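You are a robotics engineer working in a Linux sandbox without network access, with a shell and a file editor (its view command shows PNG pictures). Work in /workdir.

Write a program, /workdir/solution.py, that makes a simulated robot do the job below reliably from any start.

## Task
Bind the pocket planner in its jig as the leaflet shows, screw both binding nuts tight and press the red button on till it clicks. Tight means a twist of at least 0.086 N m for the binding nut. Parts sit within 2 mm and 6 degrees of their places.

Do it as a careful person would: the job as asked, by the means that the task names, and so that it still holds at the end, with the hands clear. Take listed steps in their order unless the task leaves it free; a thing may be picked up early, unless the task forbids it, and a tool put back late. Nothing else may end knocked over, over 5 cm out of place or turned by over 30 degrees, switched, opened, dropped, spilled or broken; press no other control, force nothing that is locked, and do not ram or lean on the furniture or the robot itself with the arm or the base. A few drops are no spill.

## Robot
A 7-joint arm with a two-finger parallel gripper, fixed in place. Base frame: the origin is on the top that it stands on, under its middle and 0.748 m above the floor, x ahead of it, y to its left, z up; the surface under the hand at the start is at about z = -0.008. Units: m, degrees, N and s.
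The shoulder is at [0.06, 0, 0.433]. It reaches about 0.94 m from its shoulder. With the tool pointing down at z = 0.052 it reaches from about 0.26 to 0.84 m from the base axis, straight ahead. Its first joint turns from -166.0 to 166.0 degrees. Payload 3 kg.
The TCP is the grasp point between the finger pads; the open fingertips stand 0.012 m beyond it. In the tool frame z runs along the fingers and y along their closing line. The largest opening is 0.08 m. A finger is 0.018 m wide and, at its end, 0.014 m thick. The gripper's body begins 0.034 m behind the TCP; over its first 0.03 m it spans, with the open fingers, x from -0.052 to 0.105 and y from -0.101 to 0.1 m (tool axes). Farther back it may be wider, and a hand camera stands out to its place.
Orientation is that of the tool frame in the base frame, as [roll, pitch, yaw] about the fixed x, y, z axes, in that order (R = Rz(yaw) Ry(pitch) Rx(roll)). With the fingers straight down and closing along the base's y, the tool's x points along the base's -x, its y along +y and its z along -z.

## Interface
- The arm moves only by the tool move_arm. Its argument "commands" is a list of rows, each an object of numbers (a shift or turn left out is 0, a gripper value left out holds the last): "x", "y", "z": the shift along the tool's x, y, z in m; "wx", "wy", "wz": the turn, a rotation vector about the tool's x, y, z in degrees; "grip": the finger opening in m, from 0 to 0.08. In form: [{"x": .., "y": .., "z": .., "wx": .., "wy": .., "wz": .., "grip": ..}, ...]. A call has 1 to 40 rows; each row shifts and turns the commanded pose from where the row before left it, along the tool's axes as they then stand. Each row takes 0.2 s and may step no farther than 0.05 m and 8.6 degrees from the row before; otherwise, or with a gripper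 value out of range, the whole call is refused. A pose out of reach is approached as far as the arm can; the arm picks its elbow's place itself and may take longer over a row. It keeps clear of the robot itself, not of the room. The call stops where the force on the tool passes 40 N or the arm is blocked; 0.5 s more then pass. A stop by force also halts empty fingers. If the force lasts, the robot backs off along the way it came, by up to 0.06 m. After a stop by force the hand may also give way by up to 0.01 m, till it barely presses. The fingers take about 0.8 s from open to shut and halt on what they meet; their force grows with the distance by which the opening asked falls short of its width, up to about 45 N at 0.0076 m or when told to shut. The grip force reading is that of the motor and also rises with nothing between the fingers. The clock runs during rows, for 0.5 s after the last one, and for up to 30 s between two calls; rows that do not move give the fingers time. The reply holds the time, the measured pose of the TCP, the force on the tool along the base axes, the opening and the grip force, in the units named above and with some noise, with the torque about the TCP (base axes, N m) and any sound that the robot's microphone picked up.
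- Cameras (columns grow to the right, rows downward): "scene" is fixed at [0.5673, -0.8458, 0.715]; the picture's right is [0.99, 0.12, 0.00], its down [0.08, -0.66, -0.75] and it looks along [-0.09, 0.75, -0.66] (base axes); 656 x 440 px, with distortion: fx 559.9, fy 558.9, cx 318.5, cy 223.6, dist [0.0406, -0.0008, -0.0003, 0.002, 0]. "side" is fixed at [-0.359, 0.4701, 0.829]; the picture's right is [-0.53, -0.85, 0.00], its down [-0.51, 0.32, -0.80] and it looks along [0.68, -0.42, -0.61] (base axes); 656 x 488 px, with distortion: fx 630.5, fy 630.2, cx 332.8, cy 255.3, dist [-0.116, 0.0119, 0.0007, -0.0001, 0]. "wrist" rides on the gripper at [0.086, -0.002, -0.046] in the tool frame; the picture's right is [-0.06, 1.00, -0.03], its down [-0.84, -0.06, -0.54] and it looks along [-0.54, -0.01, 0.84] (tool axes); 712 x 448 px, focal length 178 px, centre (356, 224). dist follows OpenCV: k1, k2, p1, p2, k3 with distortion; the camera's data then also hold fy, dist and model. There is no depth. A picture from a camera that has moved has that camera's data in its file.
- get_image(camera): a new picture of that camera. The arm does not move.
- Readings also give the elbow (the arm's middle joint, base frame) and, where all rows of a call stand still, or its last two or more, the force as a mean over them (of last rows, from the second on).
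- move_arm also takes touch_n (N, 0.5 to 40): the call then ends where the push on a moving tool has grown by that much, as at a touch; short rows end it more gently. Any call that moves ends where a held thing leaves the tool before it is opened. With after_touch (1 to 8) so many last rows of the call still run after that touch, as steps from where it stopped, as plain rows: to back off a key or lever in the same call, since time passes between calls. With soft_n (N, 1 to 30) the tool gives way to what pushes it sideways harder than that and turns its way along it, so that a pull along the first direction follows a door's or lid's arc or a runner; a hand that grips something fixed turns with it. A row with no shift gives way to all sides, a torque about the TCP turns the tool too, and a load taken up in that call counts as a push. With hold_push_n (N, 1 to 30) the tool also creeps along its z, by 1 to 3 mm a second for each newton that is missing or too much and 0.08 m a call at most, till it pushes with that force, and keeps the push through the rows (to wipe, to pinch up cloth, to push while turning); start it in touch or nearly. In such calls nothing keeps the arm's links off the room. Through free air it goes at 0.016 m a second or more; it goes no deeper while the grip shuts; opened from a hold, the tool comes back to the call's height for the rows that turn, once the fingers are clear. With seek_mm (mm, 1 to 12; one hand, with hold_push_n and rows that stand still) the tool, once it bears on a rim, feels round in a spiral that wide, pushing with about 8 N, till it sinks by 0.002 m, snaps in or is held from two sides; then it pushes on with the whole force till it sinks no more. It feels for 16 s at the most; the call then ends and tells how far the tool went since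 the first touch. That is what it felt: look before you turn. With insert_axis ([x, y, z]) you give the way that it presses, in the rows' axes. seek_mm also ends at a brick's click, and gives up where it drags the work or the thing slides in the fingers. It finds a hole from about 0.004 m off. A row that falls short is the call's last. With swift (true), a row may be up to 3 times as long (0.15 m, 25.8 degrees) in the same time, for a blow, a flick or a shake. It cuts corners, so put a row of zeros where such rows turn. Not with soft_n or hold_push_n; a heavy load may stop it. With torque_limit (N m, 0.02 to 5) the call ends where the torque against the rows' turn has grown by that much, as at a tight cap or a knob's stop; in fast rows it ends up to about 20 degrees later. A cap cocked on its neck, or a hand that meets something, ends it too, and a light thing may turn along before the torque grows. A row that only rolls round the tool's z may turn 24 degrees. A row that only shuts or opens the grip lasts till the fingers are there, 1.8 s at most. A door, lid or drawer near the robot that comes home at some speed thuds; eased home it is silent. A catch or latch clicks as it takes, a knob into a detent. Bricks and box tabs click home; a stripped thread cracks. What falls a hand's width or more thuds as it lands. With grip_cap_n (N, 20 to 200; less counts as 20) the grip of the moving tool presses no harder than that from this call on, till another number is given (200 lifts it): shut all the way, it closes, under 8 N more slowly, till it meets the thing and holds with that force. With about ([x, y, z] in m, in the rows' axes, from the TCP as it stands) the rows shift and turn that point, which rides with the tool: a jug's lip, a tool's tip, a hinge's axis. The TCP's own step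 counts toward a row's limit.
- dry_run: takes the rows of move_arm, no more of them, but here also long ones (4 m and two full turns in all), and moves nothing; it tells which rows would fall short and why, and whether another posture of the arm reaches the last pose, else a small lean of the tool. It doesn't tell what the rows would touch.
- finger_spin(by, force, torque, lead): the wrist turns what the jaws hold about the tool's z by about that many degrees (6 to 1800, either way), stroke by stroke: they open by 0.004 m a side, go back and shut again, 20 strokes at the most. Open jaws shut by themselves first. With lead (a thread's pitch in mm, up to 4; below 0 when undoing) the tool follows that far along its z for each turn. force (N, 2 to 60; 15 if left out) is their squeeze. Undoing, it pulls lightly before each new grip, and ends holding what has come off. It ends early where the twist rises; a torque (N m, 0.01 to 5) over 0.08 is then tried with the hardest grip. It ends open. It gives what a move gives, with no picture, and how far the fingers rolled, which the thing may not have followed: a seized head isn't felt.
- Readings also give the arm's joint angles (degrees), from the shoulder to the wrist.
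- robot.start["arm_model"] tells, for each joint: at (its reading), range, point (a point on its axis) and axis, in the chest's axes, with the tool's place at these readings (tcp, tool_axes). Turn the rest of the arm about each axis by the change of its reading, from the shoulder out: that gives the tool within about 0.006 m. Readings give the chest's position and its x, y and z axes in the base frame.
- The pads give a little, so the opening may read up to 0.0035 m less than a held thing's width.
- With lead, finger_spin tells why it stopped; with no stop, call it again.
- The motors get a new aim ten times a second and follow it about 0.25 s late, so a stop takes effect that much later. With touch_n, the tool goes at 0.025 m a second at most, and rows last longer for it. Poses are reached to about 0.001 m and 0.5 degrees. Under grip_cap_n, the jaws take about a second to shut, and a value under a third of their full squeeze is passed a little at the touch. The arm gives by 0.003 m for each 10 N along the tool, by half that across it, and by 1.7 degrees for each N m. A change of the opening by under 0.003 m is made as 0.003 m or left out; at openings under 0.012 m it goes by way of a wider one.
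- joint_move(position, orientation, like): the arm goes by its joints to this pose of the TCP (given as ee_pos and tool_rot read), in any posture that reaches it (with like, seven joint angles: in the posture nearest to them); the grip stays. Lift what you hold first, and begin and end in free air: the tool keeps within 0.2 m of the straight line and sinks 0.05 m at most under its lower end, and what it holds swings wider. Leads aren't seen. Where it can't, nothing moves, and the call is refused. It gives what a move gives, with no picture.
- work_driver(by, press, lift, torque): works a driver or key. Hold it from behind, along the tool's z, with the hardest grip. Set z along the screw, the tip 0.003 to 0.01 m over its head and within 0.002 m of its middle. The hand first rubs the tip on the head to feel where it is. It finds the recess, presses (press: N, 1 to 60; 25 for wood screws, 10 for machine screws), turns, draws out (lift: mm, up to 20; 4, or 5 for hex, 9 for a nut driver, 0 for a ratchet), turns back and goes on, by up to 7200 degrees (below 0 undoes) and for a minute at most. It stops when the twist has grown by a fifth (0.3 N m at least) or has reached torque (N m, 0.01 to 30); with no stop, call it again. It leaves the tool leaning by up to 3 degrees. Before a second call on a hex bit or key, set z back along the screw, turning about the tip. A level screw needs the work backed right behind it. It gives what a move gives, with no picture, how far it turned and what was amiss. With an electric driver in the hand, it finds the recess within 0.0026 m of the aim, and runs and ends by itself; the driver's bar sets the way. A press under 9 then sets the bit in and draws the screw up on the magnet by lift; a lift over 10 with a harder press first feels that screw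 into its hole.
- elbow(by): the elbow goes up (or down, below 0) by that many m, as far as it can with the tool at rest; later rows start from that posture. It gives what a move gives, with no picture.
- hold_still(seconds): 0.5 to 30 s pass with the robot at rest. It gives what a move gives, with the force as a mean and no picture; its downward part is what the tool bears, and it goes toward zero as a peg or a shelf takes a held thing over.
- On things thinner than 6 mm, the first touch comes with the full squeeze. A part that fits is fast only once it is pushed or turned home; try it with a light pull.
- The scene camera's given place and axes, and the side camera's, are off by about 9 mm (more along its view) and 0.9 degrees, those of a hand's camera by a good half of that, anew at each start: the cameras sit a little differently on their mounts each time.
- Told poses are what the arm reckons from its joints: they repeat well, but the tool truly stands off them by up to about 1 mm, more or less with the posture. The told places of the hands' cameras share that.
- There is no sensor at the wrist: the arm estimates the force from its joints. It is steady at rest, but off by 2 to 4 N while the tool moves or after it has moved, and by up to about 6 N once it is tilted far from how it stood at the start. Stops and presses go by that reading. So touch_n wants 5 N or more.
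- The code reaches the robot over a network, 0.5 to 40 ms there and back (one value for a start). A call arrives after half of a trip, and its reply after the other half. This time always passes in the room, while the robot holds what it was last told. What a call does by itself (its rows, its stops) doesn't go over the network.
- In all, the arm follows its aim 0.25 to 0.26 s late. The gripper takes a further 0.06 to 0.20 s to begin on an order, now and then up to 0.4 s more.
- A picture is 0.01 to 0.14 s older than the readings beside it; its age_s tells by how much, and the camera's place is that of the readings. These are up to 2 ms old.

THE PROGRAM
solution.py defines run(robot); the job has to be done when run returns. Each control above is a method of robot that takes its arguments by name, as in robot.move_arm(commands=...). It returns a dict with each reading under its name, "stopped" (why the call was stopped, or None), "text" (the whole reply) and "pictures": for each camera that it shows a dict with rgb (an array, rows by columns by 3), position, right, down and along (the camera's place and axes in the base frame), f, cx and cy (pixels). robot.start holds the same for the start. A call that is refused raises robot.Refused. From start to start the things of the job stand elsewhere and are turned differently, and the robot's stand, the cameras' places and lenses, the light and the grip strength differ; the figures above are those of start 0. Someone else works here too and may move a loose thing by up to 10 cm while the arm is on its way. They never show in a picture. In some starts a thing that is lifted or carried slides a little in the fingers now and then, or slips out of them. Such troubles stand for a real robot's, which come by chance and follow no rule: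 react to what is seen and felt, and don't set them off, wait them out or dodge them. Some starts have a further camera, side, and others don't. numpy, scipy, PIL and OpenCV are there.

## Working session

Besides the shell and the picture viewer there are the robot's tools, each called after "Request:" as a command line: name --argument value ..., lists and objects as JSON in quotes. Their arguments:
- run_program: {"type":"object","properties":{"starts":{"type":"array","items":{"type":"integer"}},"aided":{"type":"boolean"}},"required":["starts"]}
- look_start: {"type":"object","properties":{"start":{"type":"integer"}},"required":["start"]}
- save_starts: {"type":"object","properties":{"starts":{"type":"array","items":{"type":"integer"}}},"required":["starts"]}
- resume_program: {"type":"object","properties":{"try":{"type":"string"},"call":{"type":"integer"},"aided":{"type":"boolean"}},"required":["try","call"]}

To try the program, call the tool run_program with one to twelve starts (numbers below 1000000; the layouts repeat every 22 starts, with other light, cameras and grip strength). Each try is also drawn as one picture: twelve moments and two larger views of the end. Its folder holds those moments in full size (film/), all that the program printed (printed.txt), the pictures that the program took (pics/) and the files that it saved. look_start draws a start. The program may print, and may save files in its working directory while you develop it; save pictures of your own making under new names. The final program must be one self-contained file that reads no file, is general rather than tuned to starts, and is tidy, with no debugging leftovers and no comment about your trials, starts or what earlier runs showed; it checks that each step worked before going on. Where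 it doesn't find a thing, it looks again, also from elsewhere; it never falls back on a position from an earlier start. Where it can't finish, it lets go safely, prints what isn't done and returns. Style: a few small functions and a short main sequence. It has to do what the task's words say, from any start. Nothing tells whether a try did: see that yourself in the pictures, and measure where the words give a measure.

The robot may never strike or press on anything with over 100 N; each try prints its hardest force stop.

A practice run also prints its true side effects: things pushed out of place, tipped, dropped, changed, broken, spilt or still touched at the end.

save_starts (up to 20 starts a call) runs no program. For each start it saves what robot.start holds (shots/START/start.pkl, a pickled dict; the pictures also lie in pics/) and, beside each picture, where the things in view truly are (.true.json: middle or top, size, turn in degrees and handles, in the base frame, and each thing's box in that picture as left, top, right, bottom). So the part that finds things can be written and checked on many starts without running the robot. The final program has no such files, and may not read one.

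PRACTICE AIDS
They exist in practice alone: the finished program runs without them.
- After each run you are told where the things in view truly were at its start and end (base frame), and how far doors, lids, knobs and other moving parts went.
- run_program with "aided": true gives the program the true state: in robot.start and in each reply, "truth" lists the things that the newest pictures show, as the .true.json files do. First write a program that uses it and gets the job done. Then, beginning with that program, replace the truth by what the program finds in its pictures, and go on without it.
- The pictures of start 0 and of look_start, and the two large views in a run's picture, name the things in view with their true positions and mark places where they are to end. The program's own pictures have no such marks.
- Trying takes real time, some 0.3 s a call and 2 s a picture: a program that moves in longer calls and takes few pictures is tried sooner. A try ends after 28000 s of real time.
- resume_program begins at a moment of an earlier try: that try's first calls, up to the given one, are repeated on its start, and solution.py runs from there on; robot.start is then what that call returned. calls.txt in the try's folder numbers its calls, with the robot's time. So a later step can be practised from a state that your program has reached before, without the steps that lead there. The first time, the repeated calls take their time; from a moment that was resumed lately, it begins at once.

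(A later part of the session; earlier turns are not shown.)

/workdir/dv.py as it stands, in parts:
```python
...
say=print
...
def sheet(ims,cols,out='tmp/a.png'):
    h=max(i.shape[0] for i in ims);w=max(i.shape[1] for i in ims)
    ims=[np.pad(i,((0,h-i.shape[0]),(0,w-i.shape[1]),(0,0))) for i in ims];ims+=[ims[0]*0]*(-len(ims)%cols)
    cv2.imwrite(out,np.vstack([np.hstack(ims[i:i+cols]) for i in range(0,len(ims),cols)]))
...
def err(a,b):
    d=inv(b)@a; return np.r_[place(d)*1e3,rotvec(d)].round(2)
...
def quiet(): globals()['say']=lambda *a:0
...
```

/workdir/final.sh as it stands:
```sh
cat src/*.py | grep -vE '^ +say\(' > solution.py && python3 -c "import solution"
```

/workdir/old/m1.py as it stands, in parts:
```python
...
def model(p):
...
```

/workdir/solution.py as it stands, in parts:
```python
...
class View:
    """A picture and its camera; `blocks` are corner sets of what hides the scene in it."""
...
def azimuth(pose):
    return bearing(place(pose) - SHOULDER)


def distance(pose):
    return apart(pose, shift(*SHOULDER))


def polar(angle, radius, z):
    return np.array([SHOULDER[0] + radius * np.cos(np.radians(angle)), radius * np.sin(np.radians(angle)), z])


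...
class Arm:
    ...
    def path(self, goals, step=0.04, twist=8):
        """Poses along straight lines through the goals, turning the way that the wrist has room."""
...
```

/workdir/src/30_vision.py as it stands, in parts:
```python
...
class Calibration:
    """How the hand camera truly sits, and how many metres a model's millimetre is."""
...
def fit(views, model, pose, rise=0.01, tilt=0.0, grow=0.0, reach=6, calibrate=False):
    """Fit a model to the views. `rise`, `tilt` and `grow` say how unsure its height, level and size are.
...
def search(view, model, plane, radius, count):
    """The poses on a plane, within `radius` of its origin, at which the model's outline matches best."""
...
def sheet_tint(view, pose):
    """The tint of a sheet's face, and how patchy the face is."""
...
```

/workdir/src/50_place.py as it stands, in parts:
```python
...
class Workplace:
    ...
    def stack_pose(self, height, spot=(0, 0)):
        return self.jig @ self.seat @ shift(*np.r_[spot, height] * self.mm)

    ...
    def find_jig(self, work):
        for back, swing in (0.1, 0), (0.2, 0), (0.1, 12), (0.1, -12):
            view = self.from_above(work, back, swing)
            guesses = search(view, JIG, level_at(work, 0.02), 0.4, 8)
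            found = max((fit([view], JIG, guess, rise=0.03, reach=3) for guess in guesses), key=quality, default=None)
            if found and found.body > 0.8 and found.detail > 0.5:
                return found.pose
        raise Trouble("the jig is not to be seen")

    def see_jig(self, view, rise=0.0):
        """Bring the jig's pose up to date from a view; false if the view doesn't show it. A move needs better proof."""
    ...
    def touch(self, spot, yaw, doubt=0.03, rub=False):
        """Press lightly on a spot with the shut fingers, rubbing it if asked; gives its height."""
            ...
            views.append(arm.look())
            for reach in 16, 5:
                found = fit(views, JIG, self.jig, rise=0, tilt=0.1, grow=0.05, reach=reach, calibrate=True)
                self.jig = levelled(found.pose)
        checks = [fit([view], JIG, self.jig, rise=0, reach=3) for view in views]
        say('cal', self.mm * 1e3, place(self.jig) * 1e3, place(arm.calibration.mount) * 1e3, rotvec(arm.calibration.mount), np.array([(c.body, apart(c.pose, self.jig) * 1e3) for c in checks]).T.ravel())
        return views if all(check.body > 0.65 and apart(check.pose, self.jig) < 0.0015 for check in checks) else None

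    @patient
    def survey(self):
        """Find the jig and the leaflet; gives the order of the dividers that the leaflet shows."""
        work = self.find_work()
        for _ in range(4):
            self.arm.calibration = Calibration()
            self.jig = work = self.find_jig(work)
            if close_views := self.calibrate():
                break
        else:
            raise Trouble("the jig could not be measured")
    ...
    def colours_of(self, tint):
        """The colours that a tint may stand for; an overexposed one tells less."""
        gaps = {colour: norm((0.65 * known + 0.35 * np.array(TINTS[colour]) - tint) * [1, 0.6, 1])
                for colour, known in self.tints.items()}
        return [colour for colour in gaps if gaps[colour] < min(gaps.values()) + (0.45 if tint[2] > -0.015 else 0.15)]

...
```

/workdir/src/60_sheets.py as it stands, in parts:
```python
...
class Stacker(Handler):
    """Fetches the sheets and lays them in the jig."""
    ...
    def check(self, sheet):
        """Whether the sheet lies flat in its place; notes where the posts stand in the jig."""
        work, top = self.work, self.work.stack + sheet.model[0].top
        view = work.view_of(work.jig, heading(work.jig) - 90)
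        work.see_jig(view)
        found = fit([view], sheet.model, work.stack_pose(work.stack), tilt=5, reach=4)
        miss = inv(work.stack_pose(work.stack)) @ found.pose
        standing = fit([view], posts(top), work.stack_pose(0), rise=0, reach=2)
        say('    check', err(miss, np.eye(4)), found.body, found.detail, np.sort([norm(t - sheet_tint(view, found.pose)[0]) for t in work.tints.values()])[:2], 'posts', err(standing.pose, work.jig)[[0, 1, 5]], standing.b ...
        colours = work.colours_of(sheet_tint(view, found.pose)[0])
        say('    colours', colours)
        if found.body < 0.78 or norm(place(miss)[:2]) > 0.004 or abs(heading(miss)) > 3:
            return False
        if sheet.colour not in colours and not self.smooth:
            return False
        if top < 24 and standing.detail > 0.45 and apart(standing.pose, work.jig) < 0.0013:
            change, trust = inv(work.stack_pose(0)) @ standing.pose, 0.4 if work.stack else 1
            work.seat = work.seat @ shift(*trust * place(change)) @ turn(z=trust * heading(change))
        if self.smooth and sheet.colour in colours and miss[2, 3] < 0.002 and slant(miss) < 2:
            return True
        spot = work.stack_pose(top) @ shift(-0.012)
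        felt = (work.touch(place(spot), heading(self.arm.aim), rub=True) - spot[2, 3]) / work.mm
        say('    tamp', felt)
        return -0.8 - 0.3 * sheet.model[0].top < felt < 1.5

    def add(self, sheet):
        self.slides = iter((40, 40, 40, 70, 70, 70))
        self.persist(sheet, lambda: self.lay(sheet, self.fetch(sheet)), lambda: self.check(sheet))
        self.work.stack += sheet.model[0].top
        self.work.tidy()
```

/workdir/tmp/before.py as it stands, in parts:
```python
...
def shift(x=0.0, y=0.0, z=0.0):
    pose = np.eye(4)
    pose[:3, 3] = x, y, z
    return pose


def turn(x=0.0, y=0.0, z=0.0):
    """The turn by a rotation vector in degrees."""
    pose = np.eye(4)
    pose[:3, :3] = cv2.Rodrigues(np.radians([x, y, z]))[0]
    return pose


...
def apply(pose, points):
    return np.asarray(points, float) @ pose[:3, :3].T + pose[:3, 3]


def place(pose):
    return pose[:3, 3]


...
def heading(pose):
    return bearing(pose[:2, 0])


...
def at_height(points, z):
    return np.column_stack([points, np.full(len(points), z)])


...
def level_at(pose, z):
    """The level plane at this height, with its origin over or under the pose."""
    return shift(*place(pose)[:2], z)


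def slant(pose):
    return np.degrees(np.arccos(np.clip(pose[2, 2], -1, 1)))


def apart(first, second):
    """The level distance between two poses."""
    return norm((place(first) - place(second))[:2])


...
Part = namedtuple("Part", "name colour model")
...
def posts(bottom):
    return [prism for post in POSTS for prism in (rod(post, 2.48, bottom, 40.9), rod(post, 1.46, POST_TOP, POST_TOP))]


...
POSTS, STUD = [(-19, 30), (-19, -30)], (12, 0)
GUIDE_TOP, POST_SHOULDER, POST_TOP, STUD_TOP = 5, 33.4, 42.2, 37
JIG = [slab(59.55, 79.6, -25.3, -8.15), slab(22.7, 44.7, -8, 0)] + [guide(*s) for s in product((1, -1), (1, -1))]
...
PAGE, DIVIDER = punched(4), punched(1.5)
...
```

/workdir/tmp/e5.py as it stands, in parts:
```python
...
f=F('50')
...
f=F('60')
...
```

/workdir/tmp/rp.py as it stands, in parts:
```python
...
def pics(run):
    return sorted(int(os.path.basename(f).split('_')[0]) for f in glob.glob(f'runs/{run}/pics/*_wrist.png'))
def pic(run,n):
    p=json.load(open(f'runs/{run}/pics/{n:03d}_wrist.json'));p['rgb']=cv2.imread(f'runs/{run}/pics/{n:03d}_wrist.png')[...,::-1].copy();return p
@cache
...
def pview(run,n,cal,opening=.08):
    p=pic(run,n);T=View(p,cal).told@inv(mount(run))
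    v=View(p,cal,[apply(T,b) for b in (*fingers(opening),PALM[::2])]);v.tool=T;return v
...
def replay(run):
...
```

```bash
cd /workdir && export PYTHONPATH=$PYTHONPATH:.:tmp && cat > tmp/j244.py <<'E'
from rp import *
run='058_start244'
quiet()
for n in pics(run):
    c=Calibration(); v=pview(run,n,c)
    work=shift(.47,.03,.02)
    for wk in [(.47,.03),(.34,-.1)]:
        g=search(v,JIG,shift(*wk,.02),.4,8)
        F=[fit([v],JIG,x,rise=.03,reach=3) for x in g]
        F.sort(key=quality,reverse=True)
        print(n,place(v.tool).round(3),[(place(f.pose).round(3),round(f.body,2),round(f.detail,2)) for f in F[:2]])
    best=max((fit([v],JIG,x,rise=.03,reach=3) for z in (-.04,-.02,0,.02,.04,.06,.08) for x in search(v,JIG,shift(.47,.03,z),.1,3)),key=quality)
    print('   best',place(best.pose).round(3),best.body,best.detail)
E
python3 tmp/j244.py; cat dv.py | head -30; cat seq.py; cat tmp/f234.py
```

```text
0 [ 0.47  -0.119  0.323] [(array([0.477, 0.032, 0.013]), np.float64(0.62), np.float64(0.29)), (array([0.705, 0.271, 0.021]), np.float64(0.76), np.float64(0.07))]
0 [ 0.47  -0.119  0.323] [(array([0.477, 0.032, 0.013]), np.float64(0.62), np.float64(0.27)), (array([0.705, 0.271, 0.021]), np.float64(0.76), np.float64(0.08))]
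   best [0.465 0.025 0.055] 0.9772727272727273 0.8534031413612565
5 [0.428 0.038 0.42 ] [(array([0.649, 0.22 , 0.023]), np.float64(0.76), np.float64(0.25)), (array([ 0.363, -0.118, -0.006]), np.float64(0.72), np.float64(0.12))]
5 [0.428 0.038 0.42 ] [(array([0.649, 0.22 , 0.023]), np.float64(0.76), np.float64(0.24)), (array([ 0.363, -0.118, -0.006]), np.float64(0.72), np.float64(0.11))]
   best [0.465 0.033 0.062] 0.9727272727272728 0.7758620689655172
10 [0.329 0.028 0.419] [(array([0.657, 0.221, 0.018]), np.float64(0.72), np.float64(0.28)), (array([ 0.361, -0.128,  0.016]), np.float64(0.8), np.float64(0.15))]
10 [0.329 0.028 0.419] [(array([0.657, 0.221, 0.018]), np.float64(0.72), np.float64(0.28)), (array([ 0.361, -0.128,  0.016]), np.float64(0.8), np.float64(0.15))]
   best [0.462 0.032 0.059] 0.9681818181818181 0.6549707602339181
15 [0.412 0.114 0.42 ] [(array([0.65 , 0.217, 0.023]), np.float64(0.84), np.float64(0.25)), (array([ 0.334, -0.185,  0.026]), np.float64(0.83), np.float64(0.11))]
15 [0.412 0.114 0.42 ] [(array([0.65 , 0.217, 0.022]), np.float64(0.85), np.float64(0.24)), (array([ 0.334, -0.185,  0.026]), np.float64(0.81), np.float64(0.11))]
   best [0.464 0.036 0.061] 0.9772727272727273 0.8092485549132948
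19 [ 0.428 -0.039  0.42 ] [(array([ 0.356, -0.125,  0.018]), np.float64(0.78), np.float64(0.12)), (array([ 0.331, -0.199,  0.021]), np.float64(0.75), np.float64(0.12))]
19 [ 0.428 -0.039  0.42 ] [(array([0.652, 0.224, 0.018]), np.float64(0.77), np.float64(0.26)), (array([ 0.356, -0.124,  0.018]), np.float64(0.78), np.float64(0.12))]
   best [0.466 0.03  0.061] 0.9681818181818181 0.7109826589595376
24 [0.428 0.039 0.42 ] [(array([0.651, 0.221, 0.021]), np.float64(0.79), np.float64(0.23)), (array([ 0.355, -0.128,  0.017]), np.float64(0.79), np.float64(0.09))]
24 [0.428 0.039 0.42 ] [(array([0.651, 0.22 , 0.021]), np.float64(0.79), np.float64(0.23)), (array([ 0.334, -0.184,  0.029]), np.float64(0.76), np.float64(0.11))]
   best [0.465 0.033 0.062] 0.9772727272727273 0.8103448275862069
28 [0.329 0.028 0.42 ] [(array([ 0.361, -0.127,  0.016]), np.float64(0.8), np.float64(0.15)), (array([ 0.334, -0.181,  0.037]), np.float64(0.8), np.float64(0.12))]
28 [0.329 0.028 0.42 ] [(array([0.659, 0.222, 0.017]), np.float64(0.71), np.float64(0.32)), (array([ 0.361, -0.127,  0.016]), np.float64(0.79), np.float64(0.16))]
   best [0.462 0.032 0.059] 0.9772727272727273 0.7411764705882353
33 [0.412 0.115 0.42 ] [(array([0.649, 0.217, 0.024]), np.float64(0.84), np.float64(0.25)), (array([ 0.335, -0.185,  0.026]), np.float64(0.83), np.float64(0.13))]
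33 [0.412 0.115 0.42 ] [(array([0.649, 0.217, 0.023]), np.float64(0.82), np.float64(0.24)), (array([ 0.335, -0.185,  0.026]), np.float64(0.83), np.float64(0.12))]
   best [0.464 0.036 0.061] 0.9818181818181818 0.8103448275862069
38 [ 0.428 -0.039  0.419] [(array([0.654, 0.226, 0.015]), np.float64(0.75), np.float64(0.27)), (array([ 0.356, -0.124,  0.018]), np.float64(0.76), np.float64(0.12))]
38 [ 0.428 -0.039  0.419] [(array([0.654, 0.226, 0.015]), np.float64(0.73), np.float64(0.27)), (array([ 0.356, -0.124,  0.018]), np.float64(0.76), np.float64(0.13))]
   best [0.466 0.03  0.061] 0.9772727272727273 0.7660818713450293
"""offline helpers: loads src/*.py into this namespace"""
import glob,pickle,time,sys,json,os
for _f in sorted(glob.glob('/workdir/src/[0-8]*.py')): exec(compile(open(_f).read(),_f,'exec'))
say=print
np.set_printoptions(suppress=True,linewidth=200,precision=3)
def toolT(r):
    T=shift(*r['ee_pos']);T[:3,:3]=Rotation.from_euler('xyz',r['tool_rot'],degrees=True).as_matrix();return T
def hblocks(T,w):
    B=[[(x,s*(w/2+y),z) for x in(-.0095,.0095) for y,z in((0,.012),(.014,.012),(0,-.04),(.028,-.04))] for s in(1,-1)]
    B.append(list(product((-.03,.02),(-.1,.1),(-.033,-.04))))
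    return [apply(T,b) for b in B]
def mkview(l,cal): return View(l[1]['pictures']['wrist'],cal,hblocks(toolT(l[0]),l[0]['opening']))
def overlay(v,items,k=2,box=None):
    im=cv2.resize(v.rgb[...,::-1],None,fx=k,fy=k,interpolation=cv2.INTER_CUBIC);U=[]
    for model,pose in items:
        P,Dn,db,nu=model_edges(v,model,pose)
        if not len(P): continue
        _,off,_=find_edges(v,P,Dn,1.5)
        for u,o,d in zip(v.pixels(P),off,db):
            U.append(u);cv2.circle(im,tuple(np.round(((u+.5)*k-.5)*16).astype(int)),12,(0,255,0) if abs(o)<.9+d else (255,0,255),-1,cv2.LINE_AA,4)
    if box:
        c=(np.min(U,0)+np.max(U,0))/2*k if U else np.array(im.shape[1::-1])/2
        im=cv2.getRectSubPix(im,box,tuple(np.round(c)+.5))
    return im
def sheet(ims,cols,out='tmp/a.png'):
    h=max(i.shape[0] for i in ims);w=max(i.shape[1] for i in ims)
    ims=[np.pad(i,((0,h-i.shape[0]),(0,w-i.shape[1]),(0,0))) for i in ims];ims+=[ims[0]*0]*(-len(ims)%cols)
    cv2.imwrite(out,np.vstack([np.hstack(ims[i:i+cols]) for i in range(0,len(ims),cols)]))
def load(run):
    return pickle.load(open(sorted(glob.glob(f'/workdir/runs/{run}*'))[0]+'/log.pkl','rb'))
"""seq.py RUN from to max ...: crops of the successive find views, labelled with what was done next"""
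from dv import *
import re
ims=[];A=sys.argv[1:]
for run,a,b,mx in zip(A[::4],A[1::4],A[2::4],A[3::4]):
    L=load(run);c=calof(run);E=[];name=None
    for l in open(f'runs/{run}/log.txt'):
        if l[0]!='[': continue
        i=int(l[1:l.index(']')]);l=l.split(' @')[0].strip()
        if '] == ' in l: name=l.split('== ')[1]
        if not int(a)<=i<=int(b): continue
        if 'recognise' in l: E.append([i,name,'',''])
        elif E and ' drag (' in l: E[-1][2]='D'+re.sub(r'\.\d*| (?=[-\d(])','',l.split('drag ')[1].split(' to ')[0]);E[-1][3]=re.sub(r'\.\d*','',l.split('tilt')[1])
        elif E and ' plan ' in l: E[-1][2]='P'+re.sub(r'[a-zA-Z= ]','',l.split('plan')[1].split(')')[0]);E[-1][3]=re.sub(r'\.\d*','',l.split('tilt')[-1])[-22:]
        elif E and ('blocked' in l or 'TROUBLE' in l): E[-1][3]+=' '+('blk' if 'blocked' in l else l.split()[-1])
    for k in sorted(set(np.linspace(0,len(E)-1,int(mx)).round().astype(int))) if E else ():
        i,name,t1,t2=E[k];v=lview(L,i-1,c);T=[t for t in L[i-1][2]['truth'] if t['name']==name];p=place(v.tool@shift(.03,0,.1))
        if T: p=min((t['centre'] for t in T),key=lambda q:norm((q-p)[:2]))
        im=cv2.resize(crop(v,p,1,260),(240,240),interpolation=cv2.INTER_AREA)
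        for t,y in ((f'{i} {t1}',12),(t2,234)):
            cv2.putText(im,t,(2,y),0,.4,(255,255,255),3);cv2.putText(im,t,(2,y),0,.4,(0,0,160),1,cv2.LINE_AA)
        ims.append(im)
    del L
sheet(ims,6)
from rp import *
quiet();run=sys.argv[1];c=Calibration()
C=[l.split() for l in open(f'runs/{run}/calls.txt')];P=iter(pics(run)[1:]);s='';out=[]
for l in C:
    if l[3]=='get_image':
        n=next(P);t=pview(run,n,c).tool
        out.append((float(l[1]),'%s #%d(%d,%d,%d)'%(('%dm'%s.count('m')+(' %dd'%s.count('d'))*('d' in s)+' H'*('h' in s)) if len(s)>5 else '',n,*np.round(place(t)*100))));s=''
    else: s+=l[3][0]
print(' '.join(o for t,o in out if float(sys.argv[2])<t<float(sys.argv[3])))
```

```bash
cd /workdir && export PYTHONPATH=$PYTHONPATH:.:tmp && python3 tmp/f234.py 058_start246 200 520; cat src/40_arm*
```

```text
7m H #139(45,44,12)  #145(64,43,12) 4m 2d #154(61,41,6)  #160(45,39,9)  #163(45,39,8)  #165(45,39,4)  #170(45,44,12) 12m #185(25,31,11) 4m 2d #194(22,30,6) 7m H #206(45,44,12)  #212(32,37,12) 4m 2d #220(28,33,6)  #226(45,39,9)  #230(45,39,8) 4m H #239(45,44,12)  #244(48,43,12)  #246(51,39,14)  #248(45,46,14) 4m 2d #257(47,39,10) 8m H #269(45,44,12)  #274(49,43,12)  #279(47,35,12)  #284(45,40,14)  #286(38,46,14)  #290(48,43,14)  #295(46,35,14)
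# ---------------------------------------------------------------- moving

SHOULDER = np.array([0.06, 0, 0.433])
STAND_MIDDLE, STAND_HALF = (0, 0.042, 0), (0.137, 0.16, 0.087)
DOWN = turn(x=180)
FINGERTIP = 0.012
PALM = np.array(list(product((-0.025, 0.02), (-0.1, 0, 0.1), (-0.034, -0.064))))
BODY = np.array([*PALM, *product((-0.052, 0.105), (-0.025, 0.025), (-0.034, -0.064)),
                 *product((-0.05, 0.05), (-0.05, 0.05), (-0.15, -0.27))])


def hand_at(position, yaw, lean=0.0):
    """The tool pointing down with its camera toward `yaw`; a positive lean raises the camera."""
    return shift(*position) @ turn(z=yaw) @ DOWN @ turn(y=lean)


def azimuth(pose):
    return bearing(place(pose) - SHOULDER)


def distance(pose):
    return apart(pose, shift(*SHOULDER))


def polar(angle, radius, z):
    return np.array([SHOULDER[0] + radius * np.cos(np.radians(angle)), radius * np.sin(np.radians(angle)), z])


def within(pose, near, far):
    """The pose moved toward or away from the robot until its distance is in this range."""
    spot = polar(azimuth(pose), np.clip(distance(pose), near, far), pose[2, 3])
    return shift(*spot - place(pose)) @ pose


def handy(hand):
    """Whether the hand is off the robot's stand, and the arm neither overstretched nor folded too tightly."""
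    x, y, z = apply(inv(hand), SHOULDER)
    out, down = np.hypot(x, y) - 0.088, -z - 0.207
    on_stand = (abs(apply(hand, BODY) - STAND_MIDDLE) < STAND_HALF).all(1).any()
    return 0.238 < np.hypot(out, down) < 0.718 and out > 0.76 * down and not on_stand


def strain(hand):
    """By how many centimetres the wrist is nearer to the robot or farther from it than is comfortable."""
    return max(round(100 * abs(distance(hand @ shift(z=-0.2)) - 0.52)) - 22, 0)


def fingers(opening):
    """The corners of both fingers in the tool's frame."""
    section = [(0, FINGERTIP), (0.014, FINGERTIP), (0, -0.04), (0.028, -0.04)]
    return np.array([[(x, side * (opening / 2 + y), z) for x in (-0.009, 0.009) for y, z in section]
                     for side in (1, -1)])


@cache
def underside(opening, rim):
    """Points under the palm, the camera and the fingers, each made wider by the rim."""
    boxes = [(-0.025, 0.02, 0, 0.1, -0.027), (-0.052, 0.105, 0, 0.025, -0.027)]
    boxes += [(-0.009, 0.009, opening / 2, opening / 2 + 0.0165 - 0.27 * z, z)
              for z in FINGERTIP - 0.008 * np.arange(5)]
    return np.array([(x, side * y, z) for x0, x1, y0, y1, z in boxes for side in (1, -1)
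                     for x in np.linspace(x0 - rim, x1 + rim, int((x1 - x0) / 0.004) + 3)
                     for y in np.linspace(y0 - rim, y1 + rim, int((y1 - y0) / 0.004) + 3)])


class Arm:
    """The robot's controls, worked by poses in the base frame."""

    def __init__(self, robot):
        self.robot, self.reply, self.calibration = robot, robot.start, Calibration()
        self.aim, self.clicks = self.pose, 0

    @property
    def pose(self):
        angles = Rotation.from_euler("xyz", self.reply["tool_rot"], degrees=True)
        return shift(*self.reply["ee_pos"]) @ turn(*angles.as_rotvec(degrees=True))

    @property
    def twisted(self):
        """Whether the forearm has rolled so far that the arm may lurch."""
        return abs(self.reply["joint angles"][4]) > 60

    def path(self, goals, step=0.04, twist=8):
        """Poses along straight lines through the goals, turning the way that the wrist has room."""
        path, wrist = [self.aim], self.reply["joint angles"][6]
        for goal in goals:
            start = path[-1]
            spin = (heading(goal) - heading(start) + 180) % 360 - 180
            wrist += azimuth(goal) - azimuth(start)
            if not -225 < wrist - spin < 135:
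                spin += 360 * np.sign(wrist - spin)
            wrist -= spin
            way, rest = place(goal) - place(start), rotvec(inv(turn(z=spin) @ start) @ goal)
            count = int(max(norm(way) / step, (abs(spin) + norm(rest)) / twist) + 0.999)
            path += [shift(*t * way) @ spun(start, t * spin) @ turn(*t * rest) for t in np.arange(1, count + 1) / count]
        return path

    def rows(self, goals, step, twist):
        path = self.path(goals, step, twist)
        steps = [inv(a) @ b for a, b in zip(path, path[1:])]
        return [dict(zip(("x", "y", "z", "wx", "wy", "wz"), map(float, [*place(s), *rotvec(s)]))) for s in steps]

    def send(self, rows, **options):
        self.reply = self.robot.move_arm(commands=rows, **options)
        self.clicks += any(sound in str(self.reply.get("heard")) for sound in ("click", "snap"))
        if self.reply["stopped"]:
            self.aim = self.pose
            if "left the tool" in self.reply["stopped"]:
                raise Trouble("it slipped out of the fingers")
        return not self.reply["stopped"]

    def try_move(self, *goals, step=0.04, twist=8, rest=0, **options):
        """Go through the goals; false if something stopped the tool on its way."""
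        rows = self.rows(goals, step, twist) + [{"x": 0}] * rest
        if not all(self.send(rows[first:first + 40], **options) for first in range(0, len(rows), 40)):
            return False
        self.aim = goals[-1]
        return True

    def move(self, *goals, **options):
        """Go through the goals in free air and come to rest."""
        arrived = self.try_move(*goals, rest=2, **options)
        miss = inv(self.aim) @ self.pose
        if not arrived or norm(place(miss)) > 0.006 or norm(rotvec(miss)) > 4:
            self.aim = self.pose
            raise Trouble(self.reply["stopped"] or "the arm fell short")

    def descend(self, *goals, legs=1):
        """Go through the goals, slowly and with an eye on the force on the last legs."""
        self.move(*goals[:-legs])
        if norm(self.aim - goals[-1]) > 1e-6:
            self.move(*goals[-legs:], step=0.005, touch_n=12)

    def pose_joints(self, goal, posture):
        """Go to the goal by the joints; false if there is no way."""
        angles = Rotation.from_matrix(goal[:3, :3]).as_euler("xyz", degrees=True).tolist()
        try:
            self.reply = self.robot.joint_move(position=place(goal).tolist(), orientation=angles, like=posture.tolist())
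        except self.robot.Refused:
            say('Refused swing', self.reply["joint angles"])
            return False
        self.aim = self.pose if self.reply["stopped"] else goal
        if self.reply["stopped"]:
            raise Trouble(self.reply["stopped"])
        return True

    def swing(self, goal):
        """Go to the goal with the elbow up and the hand turned as far as the wrist allows, by stages if need be."""
        wrist = (azimuth(goal) - heading(goal) + 405) % 360 - 225
        for _ in range(3):
            posture = np.array([azimuth(goal), 20, 0, 130, 0, 40, np.clip(wrist, -195, 105)])
            if not self.pose_joints(spun(goal, wrist - posture[6]), posture):
                self.pose_joints(self.aim, (np.r_[azimuth(self.aim), posture[1:]] + self.reply["joint angles"]) / 2)
            elif len(self.path([goal], twist=180)) > 2:
                wrist -= 360 * np.sign(wrist)
            else:
                return
            say('staged', self.reply["joint angles"])
        self.move(goal)

    def feel(self, goal, force=5):
        """Creep toward the goal; false if the tool met something first."""
        return self.try_move(goal, step=0.0012, rest=1, touch_n=force)

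    def sound(self, goal):
        """The height at which the tool meets something, or None. It feels twice, as friction can feign a touch."""
        for _ in range(5):
            height = self.pose[2, 3]
            if self.feel(goal):
                return None
            if height - self.pose[2, 3] < 0.001:
                break
        say('    sound', _, (height - self.pose[2, 3]) * 1e3)
        return height

    def reaches(self, *goals):
        return "fall short" not in self.robot.dry_run(commands=self.rows(goals, 0.2, 30))["text"]

    def settle(self, goal):
        """Come down onto the goal from just above it until friction in the joints leaves little error."""
        lead = np.zeros(3)
        for _ in range(5):
            aim = shift(*lead[:2]) @ spun(goal, lead[2])
            self.move(raised(aim, 0.008), aim)
            error = np.r_[(place(self.pose) - place(goal))[:2], rotvec(self.pose @ inv(goal))[2]]
            say('      settle', error * [1e3, 1e3, 1])
            if norm(error[:2]) < 0.00035 and abs(error[2]) < 0.3:
                return
            lead -= 0.6 * error

    def stir(self, centre, radius=0.0024):
        """Circle round `centre` in a shrinking spiral."""
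        radii = np.linspace(radius, radius / 4, 18)
        self.try_move(centre, *[shift(r * np.cos(k), r * np.sin(k)) @ centre for k, r in enumerate(radii)], centre)

    def grip(self, opening, force=20):
        self.send([{"grip": float(np.clip(opening, 0, 0.08))}], grip_cap_n=force)
        return self.reply["opening"]

    def spin(self, angle, torque):
        """Screw a nut on by this angle at the most; true if it resisted with the torque."""
        self.reply = self.robot.finger_spin(by=angle, force=15, torque=torque, lead=0.8)
        self.aim = self.pose
        say('    spin', self.reply.get("fingers rolled"), self.reply["opening"], self.reply["joint angles"], self.reply["text"][-60:].replace("\n", " "))
        return "torque asked for" in str(self.reply["stopped"])

    def holds(self):
        """Whether the fingers squeeze something, once everything has come to rest."""
        self.reply = self.robot.hold_still(seconds=1.5)
        return self.reply["opening"] > 0.0015 and self.reply["gripper_force"] > 8

    def look(self):
        """A picture from the hand camera."""
        blocks = [apply(self.pose, block) for block in (*fingers(self.reply["opening"]), PALM[::2])]
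        return View(self.robot.get_image(camera="wrist")["pictures"]["wrist"], self.calibration, blocks)
```

```bash
cd /workdir && export PYTHONPATH=$PYTHONPATH:.:tmp && cat > tmp/m.py <<'E'
from rp import *
run=sys.argv[1];ims=[]
for n in map(int,sys.argv[2:]):
    im=cv2.imread(f'runs/{run}/pics/{n:03d}_wrist.png')[40:400,136:576].copy()
    cv2.putText(im,str(n),(4,18),0,.6,(0,0,255),2);ims.append(im)
sheet(ims,3)
E
python3 tmp/m.py 058_start246 226 230 239 244 246 248 257 269 274; sed -n 195,235p runs/058_start246/calls.txt | tr '\n' ';'
```

```text
195 338.6 s move_arm;196 339.9 s move_arm;197 341.2 s move_arm;198 341.2 s get_image;199 343.1 s move_arm;200 345.1 s hold_still;201 347.2 s hold_still;202 348.3 s move_arm;203 349.6 s move_arm;204 350.8 s joint_move;205 352.1 s move_arm;206 352.2 s get_image;207 353.5 s move_arm;208 354.7 s move_arm;209 356.4 s joint_move;210 357.7 s move_arm;211 357.7 s get_image;212 359.4 s move_arm;213 359.4 s get_image;214 361.0 s move_arm;215 361.0 s get_image;216 362.9 s dry_run;217 362.9 s dry_run;218 363.8 s move_arm;219 365.8 s joint_move;220 367.1 s move_arm;221 368.3 s move_arm;222 369.4 s move_arm;223 369.4 s get_image;224 371.7 s move_arm;225 374.4 s move_arm;226 376.9 s move_arm;227 378.9 s hold_still;228 380.0 s move_arm;229 380.9 s move_arm;230 382.0 s move_arm;231 384.1 s hold_still;232 385.0 s move_arm;233 386.5 s move_arm;234 386.5 s get_image;235 388.2 s move_arm;
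```

View /workdir/tmp/a.png

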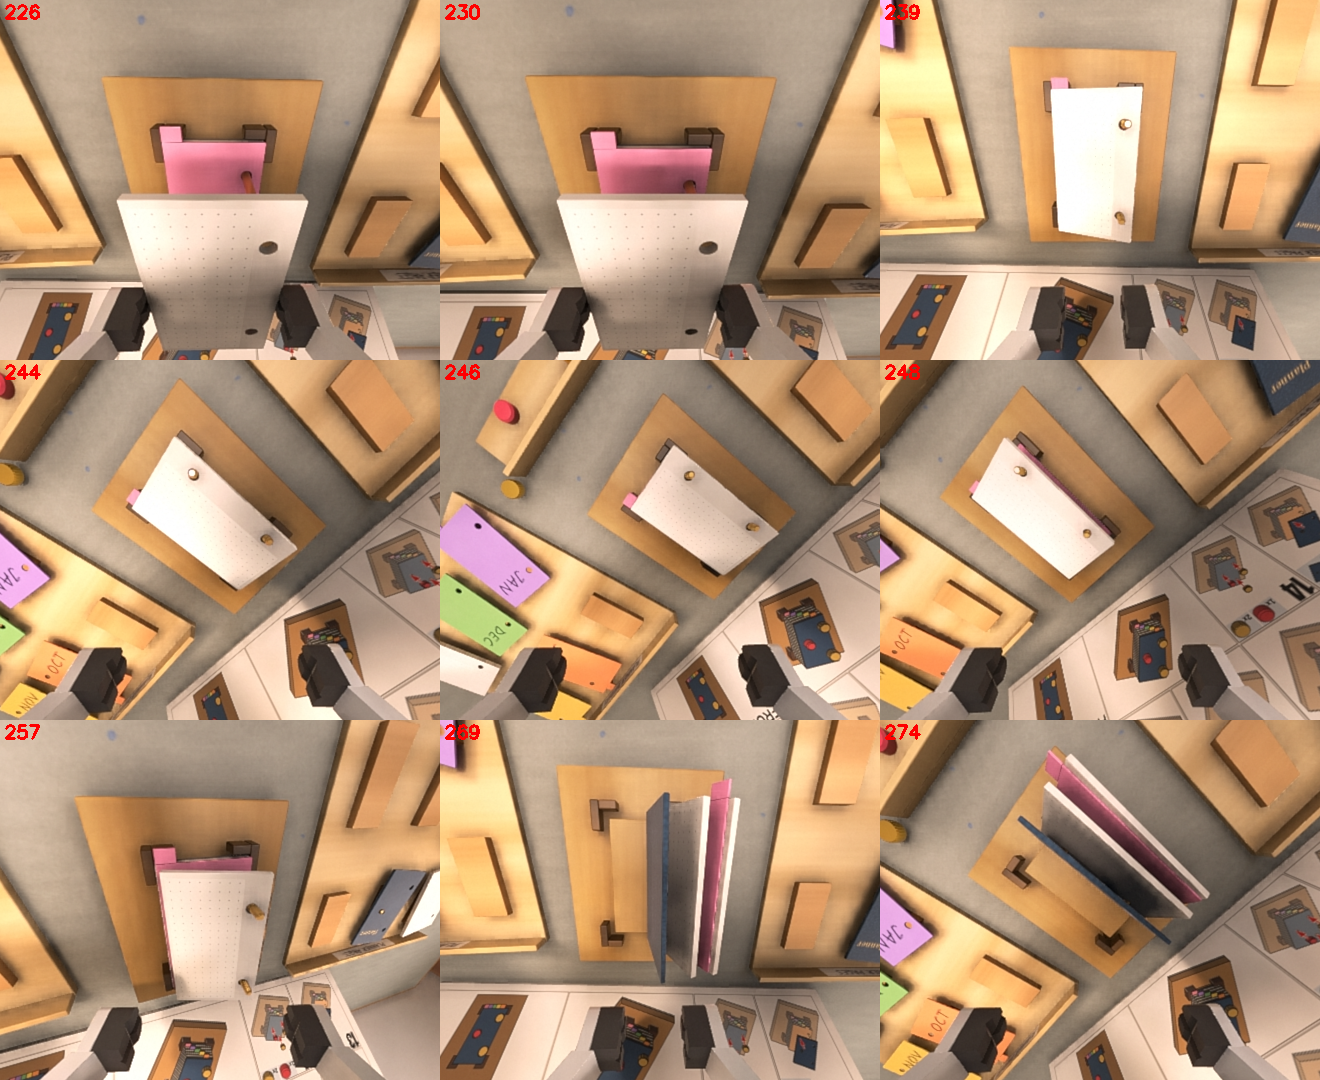

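```bash
cd /workdir && export PYTHONPATH=$PYTHONPATH:.:tmp && python3 - <<'E'
import re
p='src/50_place.py';s=open(p).read()
s=s.replace("""            guesses = search(view, JIG, level_at(work, 0.02), 0.4, 8)
""","""            guesses = [guess for z in (-0.02, 0, 0.02, 0.04, 0.06, 0.08)
                       for guess in search(view, JIG, level_at(work, z), 0.4, 6)]
""")
open(p,'w').write(s)
p='src/60_sheets.py';s=open(p).read()
s=s.replace('''    @patient
    def check(self, sheet):
''','''    def see_placed(self, view, sheet):
        """The sheet's pose if it is in its place or hangs above it on the posts, or else None."""
        work, holes = self.work, at_height(POSTS, 0) * self.work.mm
        fits = [fit([view], sheet.model, work.stack_pose(work.stack), tilt=5, reach=4)]
        if work.stack and (fits[0].body < 0.78 or not self.smooth):
            stances = product(np.linspace(work.stack, POST_SHOULDER, 4)[1:], (0, 10, -10), (0, 14, 28))
            guesses = [work.stack_pose(height) @ shift(holes[0, 0]) @ turn(*tilt) @ shift(-holes[0, 0])
                       for height, *tilt in stances]
            fits += [fit([view], sheet.model, guess, tilt=15, reach=8) for guess in guesses]
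        for found in sorted(fits, key=quality, reverse=True):
            misses = apply(inv(work.stack_pose(0)) @ found.pose, holes) - holes
            say('    placed', err(found.pose, work.stack_pose(work.stack)), found.body, found.detail, misses.ravel() * 1e3)
            if found.body >= 0.78 and norm(misses[:, :2], axis=1).max() < 0.0045:
                return found.pose
        return None

    def tamp(self, sheet):
        """Rub and press the sheet down; true if the stack has then grown by its thickness."""
        work, thickness = self.work, sheet.model[0].top
        for along in 0, 9, -9:
            spot = work.stack_pose(work.stack + thickness, (-12, along))
            felt = (work.touch(place(spot), heading(self.arm.aim), rub=True) - spot[2, 3]) / work.mm
            say('    tamp', felt)
            if felt < 1.5:
                return felt > -0.8 - 0.3 * thickness
        return False

    @patient
    def check(self, sheet):
''')
a=s.index("        found = fit([view], sheet.model, work.stack_pose(work.stack), tilt=5, reach=4)\n        miss =")
b=s.index("    def add(self, sheet):")
s=s[:a]+'''        if (pose := self.see_placed(view, sheet)) is None:
            return False
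        alike = sheet.colour in work.colours_of(sheet_tint(view, pose)[0])
        if not alike and not self.smooth:
            return False
        miss = inv(work.stack_pose(work.stack)) @ pose
        standing = fit([view], posts(top), work.stack_pose(0), rise=0, reach=2)
        say('    check', err(miss, np.eye(4)), 'posts', err(standing.pose, work.jig)[[0, 1, 5]], standing.body, standing.detail)
        if top < 24 and standing.detail > 0.45 and apart(standing.pose, work.jig) < 0.0013:
            change, trust = inv(work.stack_pose(0)) @ standing.pose, 0.4 if work.stack else 1
            work.seat = work.seat @ shift(*trust * place(change)) @ turn(z=trust * heading(change))
        return self.smooth and alike and miss[2, 3] < 0.002 and slant(miss) < 2 or self.tamp(sheet)

'''+s[b:]
open(p,'w').write(s)
E
cat src/90_main.py; cat > tmp/c246.py <<'E'
from rp import *
run='058_start246'
w,V,N=replay(run);c=w.arm.calibration
print(c.mm,place(w.jig),heading(w.jig))
s=Stacker(w);s.smooth=False
for n,st,part in (139,7,Part('p','pink',DIVIDER)),(170,7,Part('p','pink',DIVIDER)),(206,8.5,Part('p','page',PAGE)),(239,8.5,Part('p','page',PAGE)),(269,8.5,Part('p','page',PAGE)):
    w.stack=st;v=pview(run,n,c,.025);w.see_jig(v);t=time.time()
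    p=s.see_placed(v,part);print(n,time.time()-t,p is not None and w.colours_of(sheet_tint(v,p)[0]))
    st=fit([v], posts(st+part.model[0].top), w.stack_pose(0), rise=0, reach=2);print('posts',err(st.pose,w.jig),st.detail)
E
python3 tmp/c246.py | cut -c1-200 | head -30
```

```text
# ---------------------------------------------------------------- the job

def steps(work, order):
    """The names and actions of the job's steps, for this order of the dividers."""
    stacker, fitter = Stacker(work), Fitter(work)
    sheets = [Part("back cover", "cover", BACK)]
    for colour in order:
        sheets += [Part("page block", "page", PAGE), Part(f"{colour} divider", colour, DIVIDER)]
    for sheet in sheets + [Part("front cover", "cover", FRONT)]:
        yield sheet.name, partial(stacker.add, sheet)
    for post in POSTS:
        yield NUT.name, partial(fitter.fix, NUT, post, POST_TOP, fitter.tighten)
    yield BUTTON.name, partial(fitter.fix, BUTTON, STUD, STUD_TOP, fitter.press)


def run(robot):
    arm = Arm(robot)
    work, to_do = Workplace(arm), [("the whole job", None)]
    try:
        to_do = list(steps(work, work.survey()))
        while to_do:
            to_do[0][1]()
            to_do.pop(0)
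            say('STATE' if len(to_do) == 3 else 'st', repr([a.tolist() for a in (work.jig, work.leaflet, work.seat, work.arm.calibration.mount)] + [float(work.mm), work.stack]))
        print("The planner is bound.")
    except (Trouble, robot.Refused) as trouble:
        print(f"Stopped, because {trouble}. Not done:", ", ".join(name for name, _ in to_do))
    with suppress(Trouble, robot.Refused):
        arm.grip(max(arm.reply["opening"], 0.03))
        arm.move(raised(arm.aim, 0.04), aloft(raised(arm.aim, 0.04)))
stock 13 [('cover', 95, 45, 0.1), ('cover', 94, 70, 0.17), ('page', 98, 100, 0.08), ('page', 98, 100, 0.19), ('page', 96, 100, 0.11), ('page', 98, 100, 0.11), ('page', 96, 100, 0.12), ('pink', 92, 100
0.0010335272943085428 [0.45  0.392 0.02 ] 5.378992779520321
    jig [ 0.39  0.44  0.   -0.02] 0.990909090909091 0.9545454545454546 0.9848484848484849
    placed [-0.01  0.28 -0.21 -0.46  0.34 -0.61] 0.9508196721311475 0.8333333333333334 [ 0.322  0.483  6.891 -0.332  0.488  7.389]
139 0.31293416023254395 ['page']
posts [ 0.    0.67  0.    0.    0.   -0.36] 0.7272727272727273
    jig [-0.15 -0.19  0.    0.02] 0.9954545454545455 0.9565217391304348 0.9887218045112782
    placed [-0.23  0.77  2.3  -0.35 -0.1  -0.17] 0.9836065573770492 0.6666666666666666 [-0.137  0.824  9.307 -0.316  0.825  9.689]
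170 0.32386255264282227 ['pink', 'purple']
posts [-0.08  0.71  0.    0.    0.   -0.29] 0.782608695652174
    jig [ 0.01 -0.08  0.   -0.02] 0.990909090909091 0.9555555555555556 0.9849056603773585
    placed [-0.23 -0.14 -2.94 -0.23  0.14 -0.03] 0.9590163934426229 0.7708333333333334 [-0.208 -0.127  5.767 -0.244 -0.126  6.011]
206 0.31325364112854004 ['pink', 'purple']
posts [0.11 0.67 0.   0.   0.   0.18] 0.75
    jig [ 0.04  0.3   0.   -0.01] 0.9681818181818181 0.8 0.939622641509434
    placed [-1.42  0.97 16.11 -0.29 16.9  -0.17] 0.9918032786885246 0.8333333333333334 [-0.506  1.043 30.441 -0.641  1.044 30.774]
239 0.3161323070526123 ['page']
posts [ 0.57  0.41  0.    0.    0.   -1.06] 0.5666666666666667
    jig [ 9.97  0.08  0.   -0.5 ] 0.7818181818181819 0.625 0.5876923076923076
    placed [-2.34 -2.99 -5.27 -0.74 28.15 -0.29] 0.4344262295081967 0.4375 [ 0.037 -2.84  12.36  -0.078 -2.834 13.201]
    placed [-2.62  3.34 -4.69  3.95 27.6   1.95] 0.45081967213114754 0.375 [-0.88   2.29  15.459  0.138  2.469 10.857]
    placed [-3.27  4.16  5.28  5.25 32.71  2.8 ] 0.4426229508196721 0.38181818181818183 [-0.775  2.592 27.72   0.505  2.917 21.509]
    placed [-1.96  0.34 -9.38 -3.41 26.26 -1.55] 0.5 0.2916666666666667 [ 0.469  1.047  6.1   -0.317  1.177 10.038]
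    placed [-1.82  0.79 -7.1  -4.3  28.59 -2.03] 0.47540983606557374 0.2916666666666667 [ 1.068  1.708  8.545  0.095  1.918 13.542]
    placed [-5.09 -0.94 20.    8.73 10.72  3.26] 0.5 0.25 [-6.026 -2.733 37.176 -3.416 -1.917 27.5  ]
    placed [-2.39  1.65 11.56 17.   13.71  6.45] 0.45081967213114754 0.1875 [-4.028 -2.735 33.974  0.6    0.348 15.228]
    placed [ 0.55 -0.46  5.2  -0.96 19.89 -0.59] 0.38524590163934425 0.25 [ 1.947 -0.217 20.1    1.504 -0.205 21.228]
    placed [-0.41  1.7   1.77  3.54  9.92  0.95] 0.39344262295081966 0.22916666666666666 [-0.466  1.211 15.875  0.23   1.337 11.98 ]
    placed [-4.77  1.41 13.33 12.18 -0.24  2.3 ] 0.5491803278688525 0.0625 [-6.006 -0.085 28.487 -3.503  1.36  15.417]
    placed [ 0.63 -0.34  3.57 -1.54 18.5  -0.92] 0.3770491803278688 0.22916666666666666 [ 2.005  0.043 17.678  1.298  0.073 19.478]
```

```bash
cd /workdir && export PYTHONPATH=$PYTHONPATH:.:tmp && cat > tmp/j2.py <<'E'
from rp import *
quiet()
for r in sorted(glob.glob('runs/05[68]_*')):
    run=os.path.basename(r);n=pics(run)[1];v=View(pic(run,n),Calibration());t=time.time()
    work=shift(*polar(azimuth(v.told),distance(v.told)+.17,0))
    g=[x for z in (-0.02, 0, 0.02, 0.04, 0.06, 0.08) for x in search(v,JIG,level_at(work,z),.4,6)]
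    f=max((fit([v],JIG,x,rise=.03,reach=3) for x in g),key=quality)
    print(run,place(f.pose).round(3),round(f.body,2),round(f.detail,2),round(time.time()-t,1))
E
python3 tmp/j2.py; sh final.sh && python3 lint.py; awk 'length>120' solution.py; cp solution.py old/final_059.py; cp -r src old/src_059
```

```text
056_start222 [0.465 0.027 0.051] 0.98 0.86 5.5
056_start223 [0.393 0.343 0.033] 0.97 0.73 5.6
056_start224 [0.446 0.396 0.04 ] 0.98 0.74 5.5
056_start228 [ 0.359 -0.245  0.008] 0.97 0.8 5.5
056_start230 [0.473 0.321 0.037] 0.99 0.9 5.5
056_start231 [ 0.421 -0.092  0.029] 0.98 0.77 5.5
056_start232 [0.48  0.301 0.036] 0.97 0.78 5.5
056_start233 [ 0.522  0.254 -0.01 ] 0.95 0.8 5.4
056_start234 [0.438 0.007 0.018] 0.99 0.78 5.4
056_start235 [ 0.528 -0.037  0.043] 0.99 0.82 5.3
056_start239 [ 0.393  0.384 -0.003] 0.97 0.76 5.5
056_start4424 [0.467 0.032 0.047] 0.98 0.79 5.4
058_start228 [ 0.359 -0.245  0.008] 0.98 0.84 5.3
058_start234 [ 0.426  0.379 -0.022] 0.97 0.81 5.4
058_start240 [0.321 0.324 0.02 ] 0.92 0.82 5.4
058_start241 [0.344 0.302 0.032] 0.97 0.73 5.3
058_start242 [ 0.563 -0.025  0.006] 0.97 0.65 5.4
058_start243 [ 0.52  -0.123  0.032] 0.98 0.77 5.4
058_start244 [0.465 0.033 0.062] 0.97 0.78 5.4
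058_start245 [0.396 0.352 0.02 ] 0.98 0.81 5.2
058_start246 [0.452 0.383 0.045] 0.98 0.79 5.4
058_start247 [ 0.335 -0.421  0.041] 0.95 0.84 5.4
058_start250 [ 0.368 -0.255  0.024] 0.96 0.77 5.3
058_start256 [ 0.404  0.381 -0.015] 0.96 0.82 5.1
unused run
no attr Handler see_held 1295
```

Request:
run_program --starts '[246,244]'

```text
start 246: the program ran to its end; ended at 1505 s after 792 calls; force stops 0; side effects: none; picture: runs/060_start246/film.png
truly, at the start (base frame, m): binding jig middle [0.45, 0.393, 0.008], turned 5.0 degrees; back cover middle [0.328, 0.251, 0.028], turned -84.0 degrees; page block middle [0.125, 0.4, 0.008], turned 16.0 degrees; pink divider middle [0.602, 0.411, 0.007], turned -180.0 degrees; page block middle [0.14, 0.271, 0.008], turned 6.0 degrees; purple divider middle [0.624, 0.266, 0.007], turned -9.0 degrees; page block middle [0.298, 0.417, 0.008], turned 12.0 degrees; green divider middle [0.704, 0.284, 0.007], turned -6.0 degrees; page block middle [0.789, 0.299, 0.008], turned 8.0 degrees; yellow divider middle [0.773, 0.432, 0.007], turned -176.0 degrees; page block middle [0.226, 0.274, 0.008], turned -175.0 degrees; orange divider middle [0.691, 0.422, 0.007], turned -167.0 degrees; front cover middle [0.213, 0.406, 0.009], turned -2.0 degrees; binding nut middle [0.422, 0.23, 0.004], turned -16.0 degrees; binding nut middle [0.55, 0.246, -0.004], turned 129.0 degrees; cover button middle [0.495, 0.213, 0.003], turned -151.0 degrees
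truly, at the end (base frame, m): binding jig middle [0.45, 0.393, 0.008], turned 5.0 degrees; back cover middle [0.451, 0.393, 0.041], turned 5.0 degrees; page block middle [0.451, 0.394, 0.036], turned 5.0 degrees; pink divider middle [0.451, 0.389, 0.028], turned 5.0 degrees; page block middle [0.451, 0.394, 0.048], turned 5.0 degrees; purple divider middle [0.451, 0.39, 0.033], turned 5.0 degrees; page block middle [0.451, 0.393, 0.025], turned 5.0 degrees; green divider middle [0.451, 0.39, 0.039], turned 5.0 degrees; page block middle [0.45, 0.394, 0.042], turned 5.0 degrees; yellow divider middle [0.451, 0.389, 0.045], turned 5.0 degrees; page block middle [0.451, 0.394, 0.031], turned 5.0 degrees; orange divider middle [0.451, 0.39, 0.051], turned 5.0 degrees; front cover middle [0.451, 0.393, 0.055], turned 5.0 degrees; binding nut middle [0.429, 0.423, 0.06], turned -49.0 degrees; binding nut middle [0.434, 0.361, 0.06], turned -11.0 degrees; cover button middle [0.463, 0.395, 0.059], turned 35.0 degrees
page block: it slipped out of the fingers
pink divider: it slipped out of the fingers
yellow divider: it slipped out of the fingers
The planner is bound.

start 244: the program ran to its end; ended at 1298 s after 587 calls; force stops 0; side effects: none; picture: runs/060_start244/film.png
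truly, at the start (base frame, m): binding jig middle [0.47, 0.03, 0.012], turned -139.0 degrees; back cover middle [0.467, 0.334, 0.027], turned -121.0 degrees; page block middle [0.721, 0.276, 0.012], turned -141.0 degrees; pink divider middle [0.336, -0.148, 0.01], turned -106.0 degrees; page block middle [0.193, -0.192, 0.012], turned 81.0 degrees; purple divider middle [0.237, -0.035, 0.01], turned -105.0 degrees; page block middle [0.59, 0.179, 0.012], turned -146.0 degrees; green divider middle [0.219, -0.109, 0.01], turned 80.0 degrees; page block middle [0.651, 0.227, 0.012], turned 30.0 degrees; yellow divider middle [0.362, -0.076, 0.01], turned -109.0 degrees; page block middle [0.578, 0.327, 0.012], turned 25.0 degrees; orange divider middle [0.316, -0.227, 0.01], turned -115.0 degrees; front cover middle [0.64, 0.379, 0.013], turned 22.0 degrees; binding nut middle [0.383, 0.166, 0.008], turned 2.0 degrees; binding nut middle [0.301, 0.139, 0.008], turned 143.0 degrees; cover button middle [0.345, 0.168, 0.007], turned 74.0 degrees
truly, at the end (base frame, m): binding jig middle [0.47, 0.03, 0.012], turned -139.0 degrees; back cover middle [0.471, 0.031, 0.047], turned -139.0 degrees; page block middle [0.471, 0.031, 0.047], turned -139.0 degrees; pink divider middle [0.468, 0.035, 0.033], turned -139.0 degrees; page block middle [0.471, 0.032, 0.053], turned -139.0 degrees; purple divider middle [0.468, 0.035, 0.039], turned -139.0 degrees; page block middle [0.47, 0.031, 0.03], turned -139.0 degrees; green divider middle [0.468, 0.034, 0.044], turned -139.0 degrees; page block middle [0.471, 0.031, 0.036], turned -139.0 degrees; yellow divider middle [0.468, 0.035, 0.05], turned -139.0 degrees; page block middle [0.471, 0.031, 0.041], turned -139.0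 degrees; orange divider middle [0.467, 0.034, 0.056], turned -138.0 degrees; front cover middle [0.471, 0.031, 0.06], turned -138.0 degrees; binding nut middle [0.465, 0.068, 0.066], turned -118.0 degrees; binding nut middle [0.507, 0.02, 0.066], turned -154.0 degrees; cover button middle [0.461, 0.022, 0.065], turned -90.0 degrees
The planner is bound.
```

```bash
cd /workdir; ls -ld --time-style=full-iso runs/058_* runs/060_* | awk '{print $7,$9}'; ls -l --time-style=full-iso runs/060_start246/pics | awk '{print $7,$9}' | sed -n '2p;$p'; uptime
```

```text
10:29:35.247065171 runs/058_start228
10:25:48.287056876 runs/058_start234
10:24:06.683053162 runs/058_start240
10:23:34.827051998 runs/058_start241
10:26:07.003057560 runs/058_start242
10:26:23.031058146 runs/058_start243
09:35:08.366945769 runs/058_start244
10:25:14.891055655 runs/058_start245
09:47:37.686973156 runs/058_start246
10:17:21.111038339 runs/058_start247
10:26:04.015057451 runs/058_start250
10:26:10.151057675 runs/058_start256
11:26:15.375189443 runs/060_start244
11:18:09.415171681 runs/060_start246
00:00:00.000000000 000_scene.json
00:00:00.000000000 840_wrist.png
 11:27:31 up 15:08,  0 users,  load average: 0.04, 0.04, 0.03
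```

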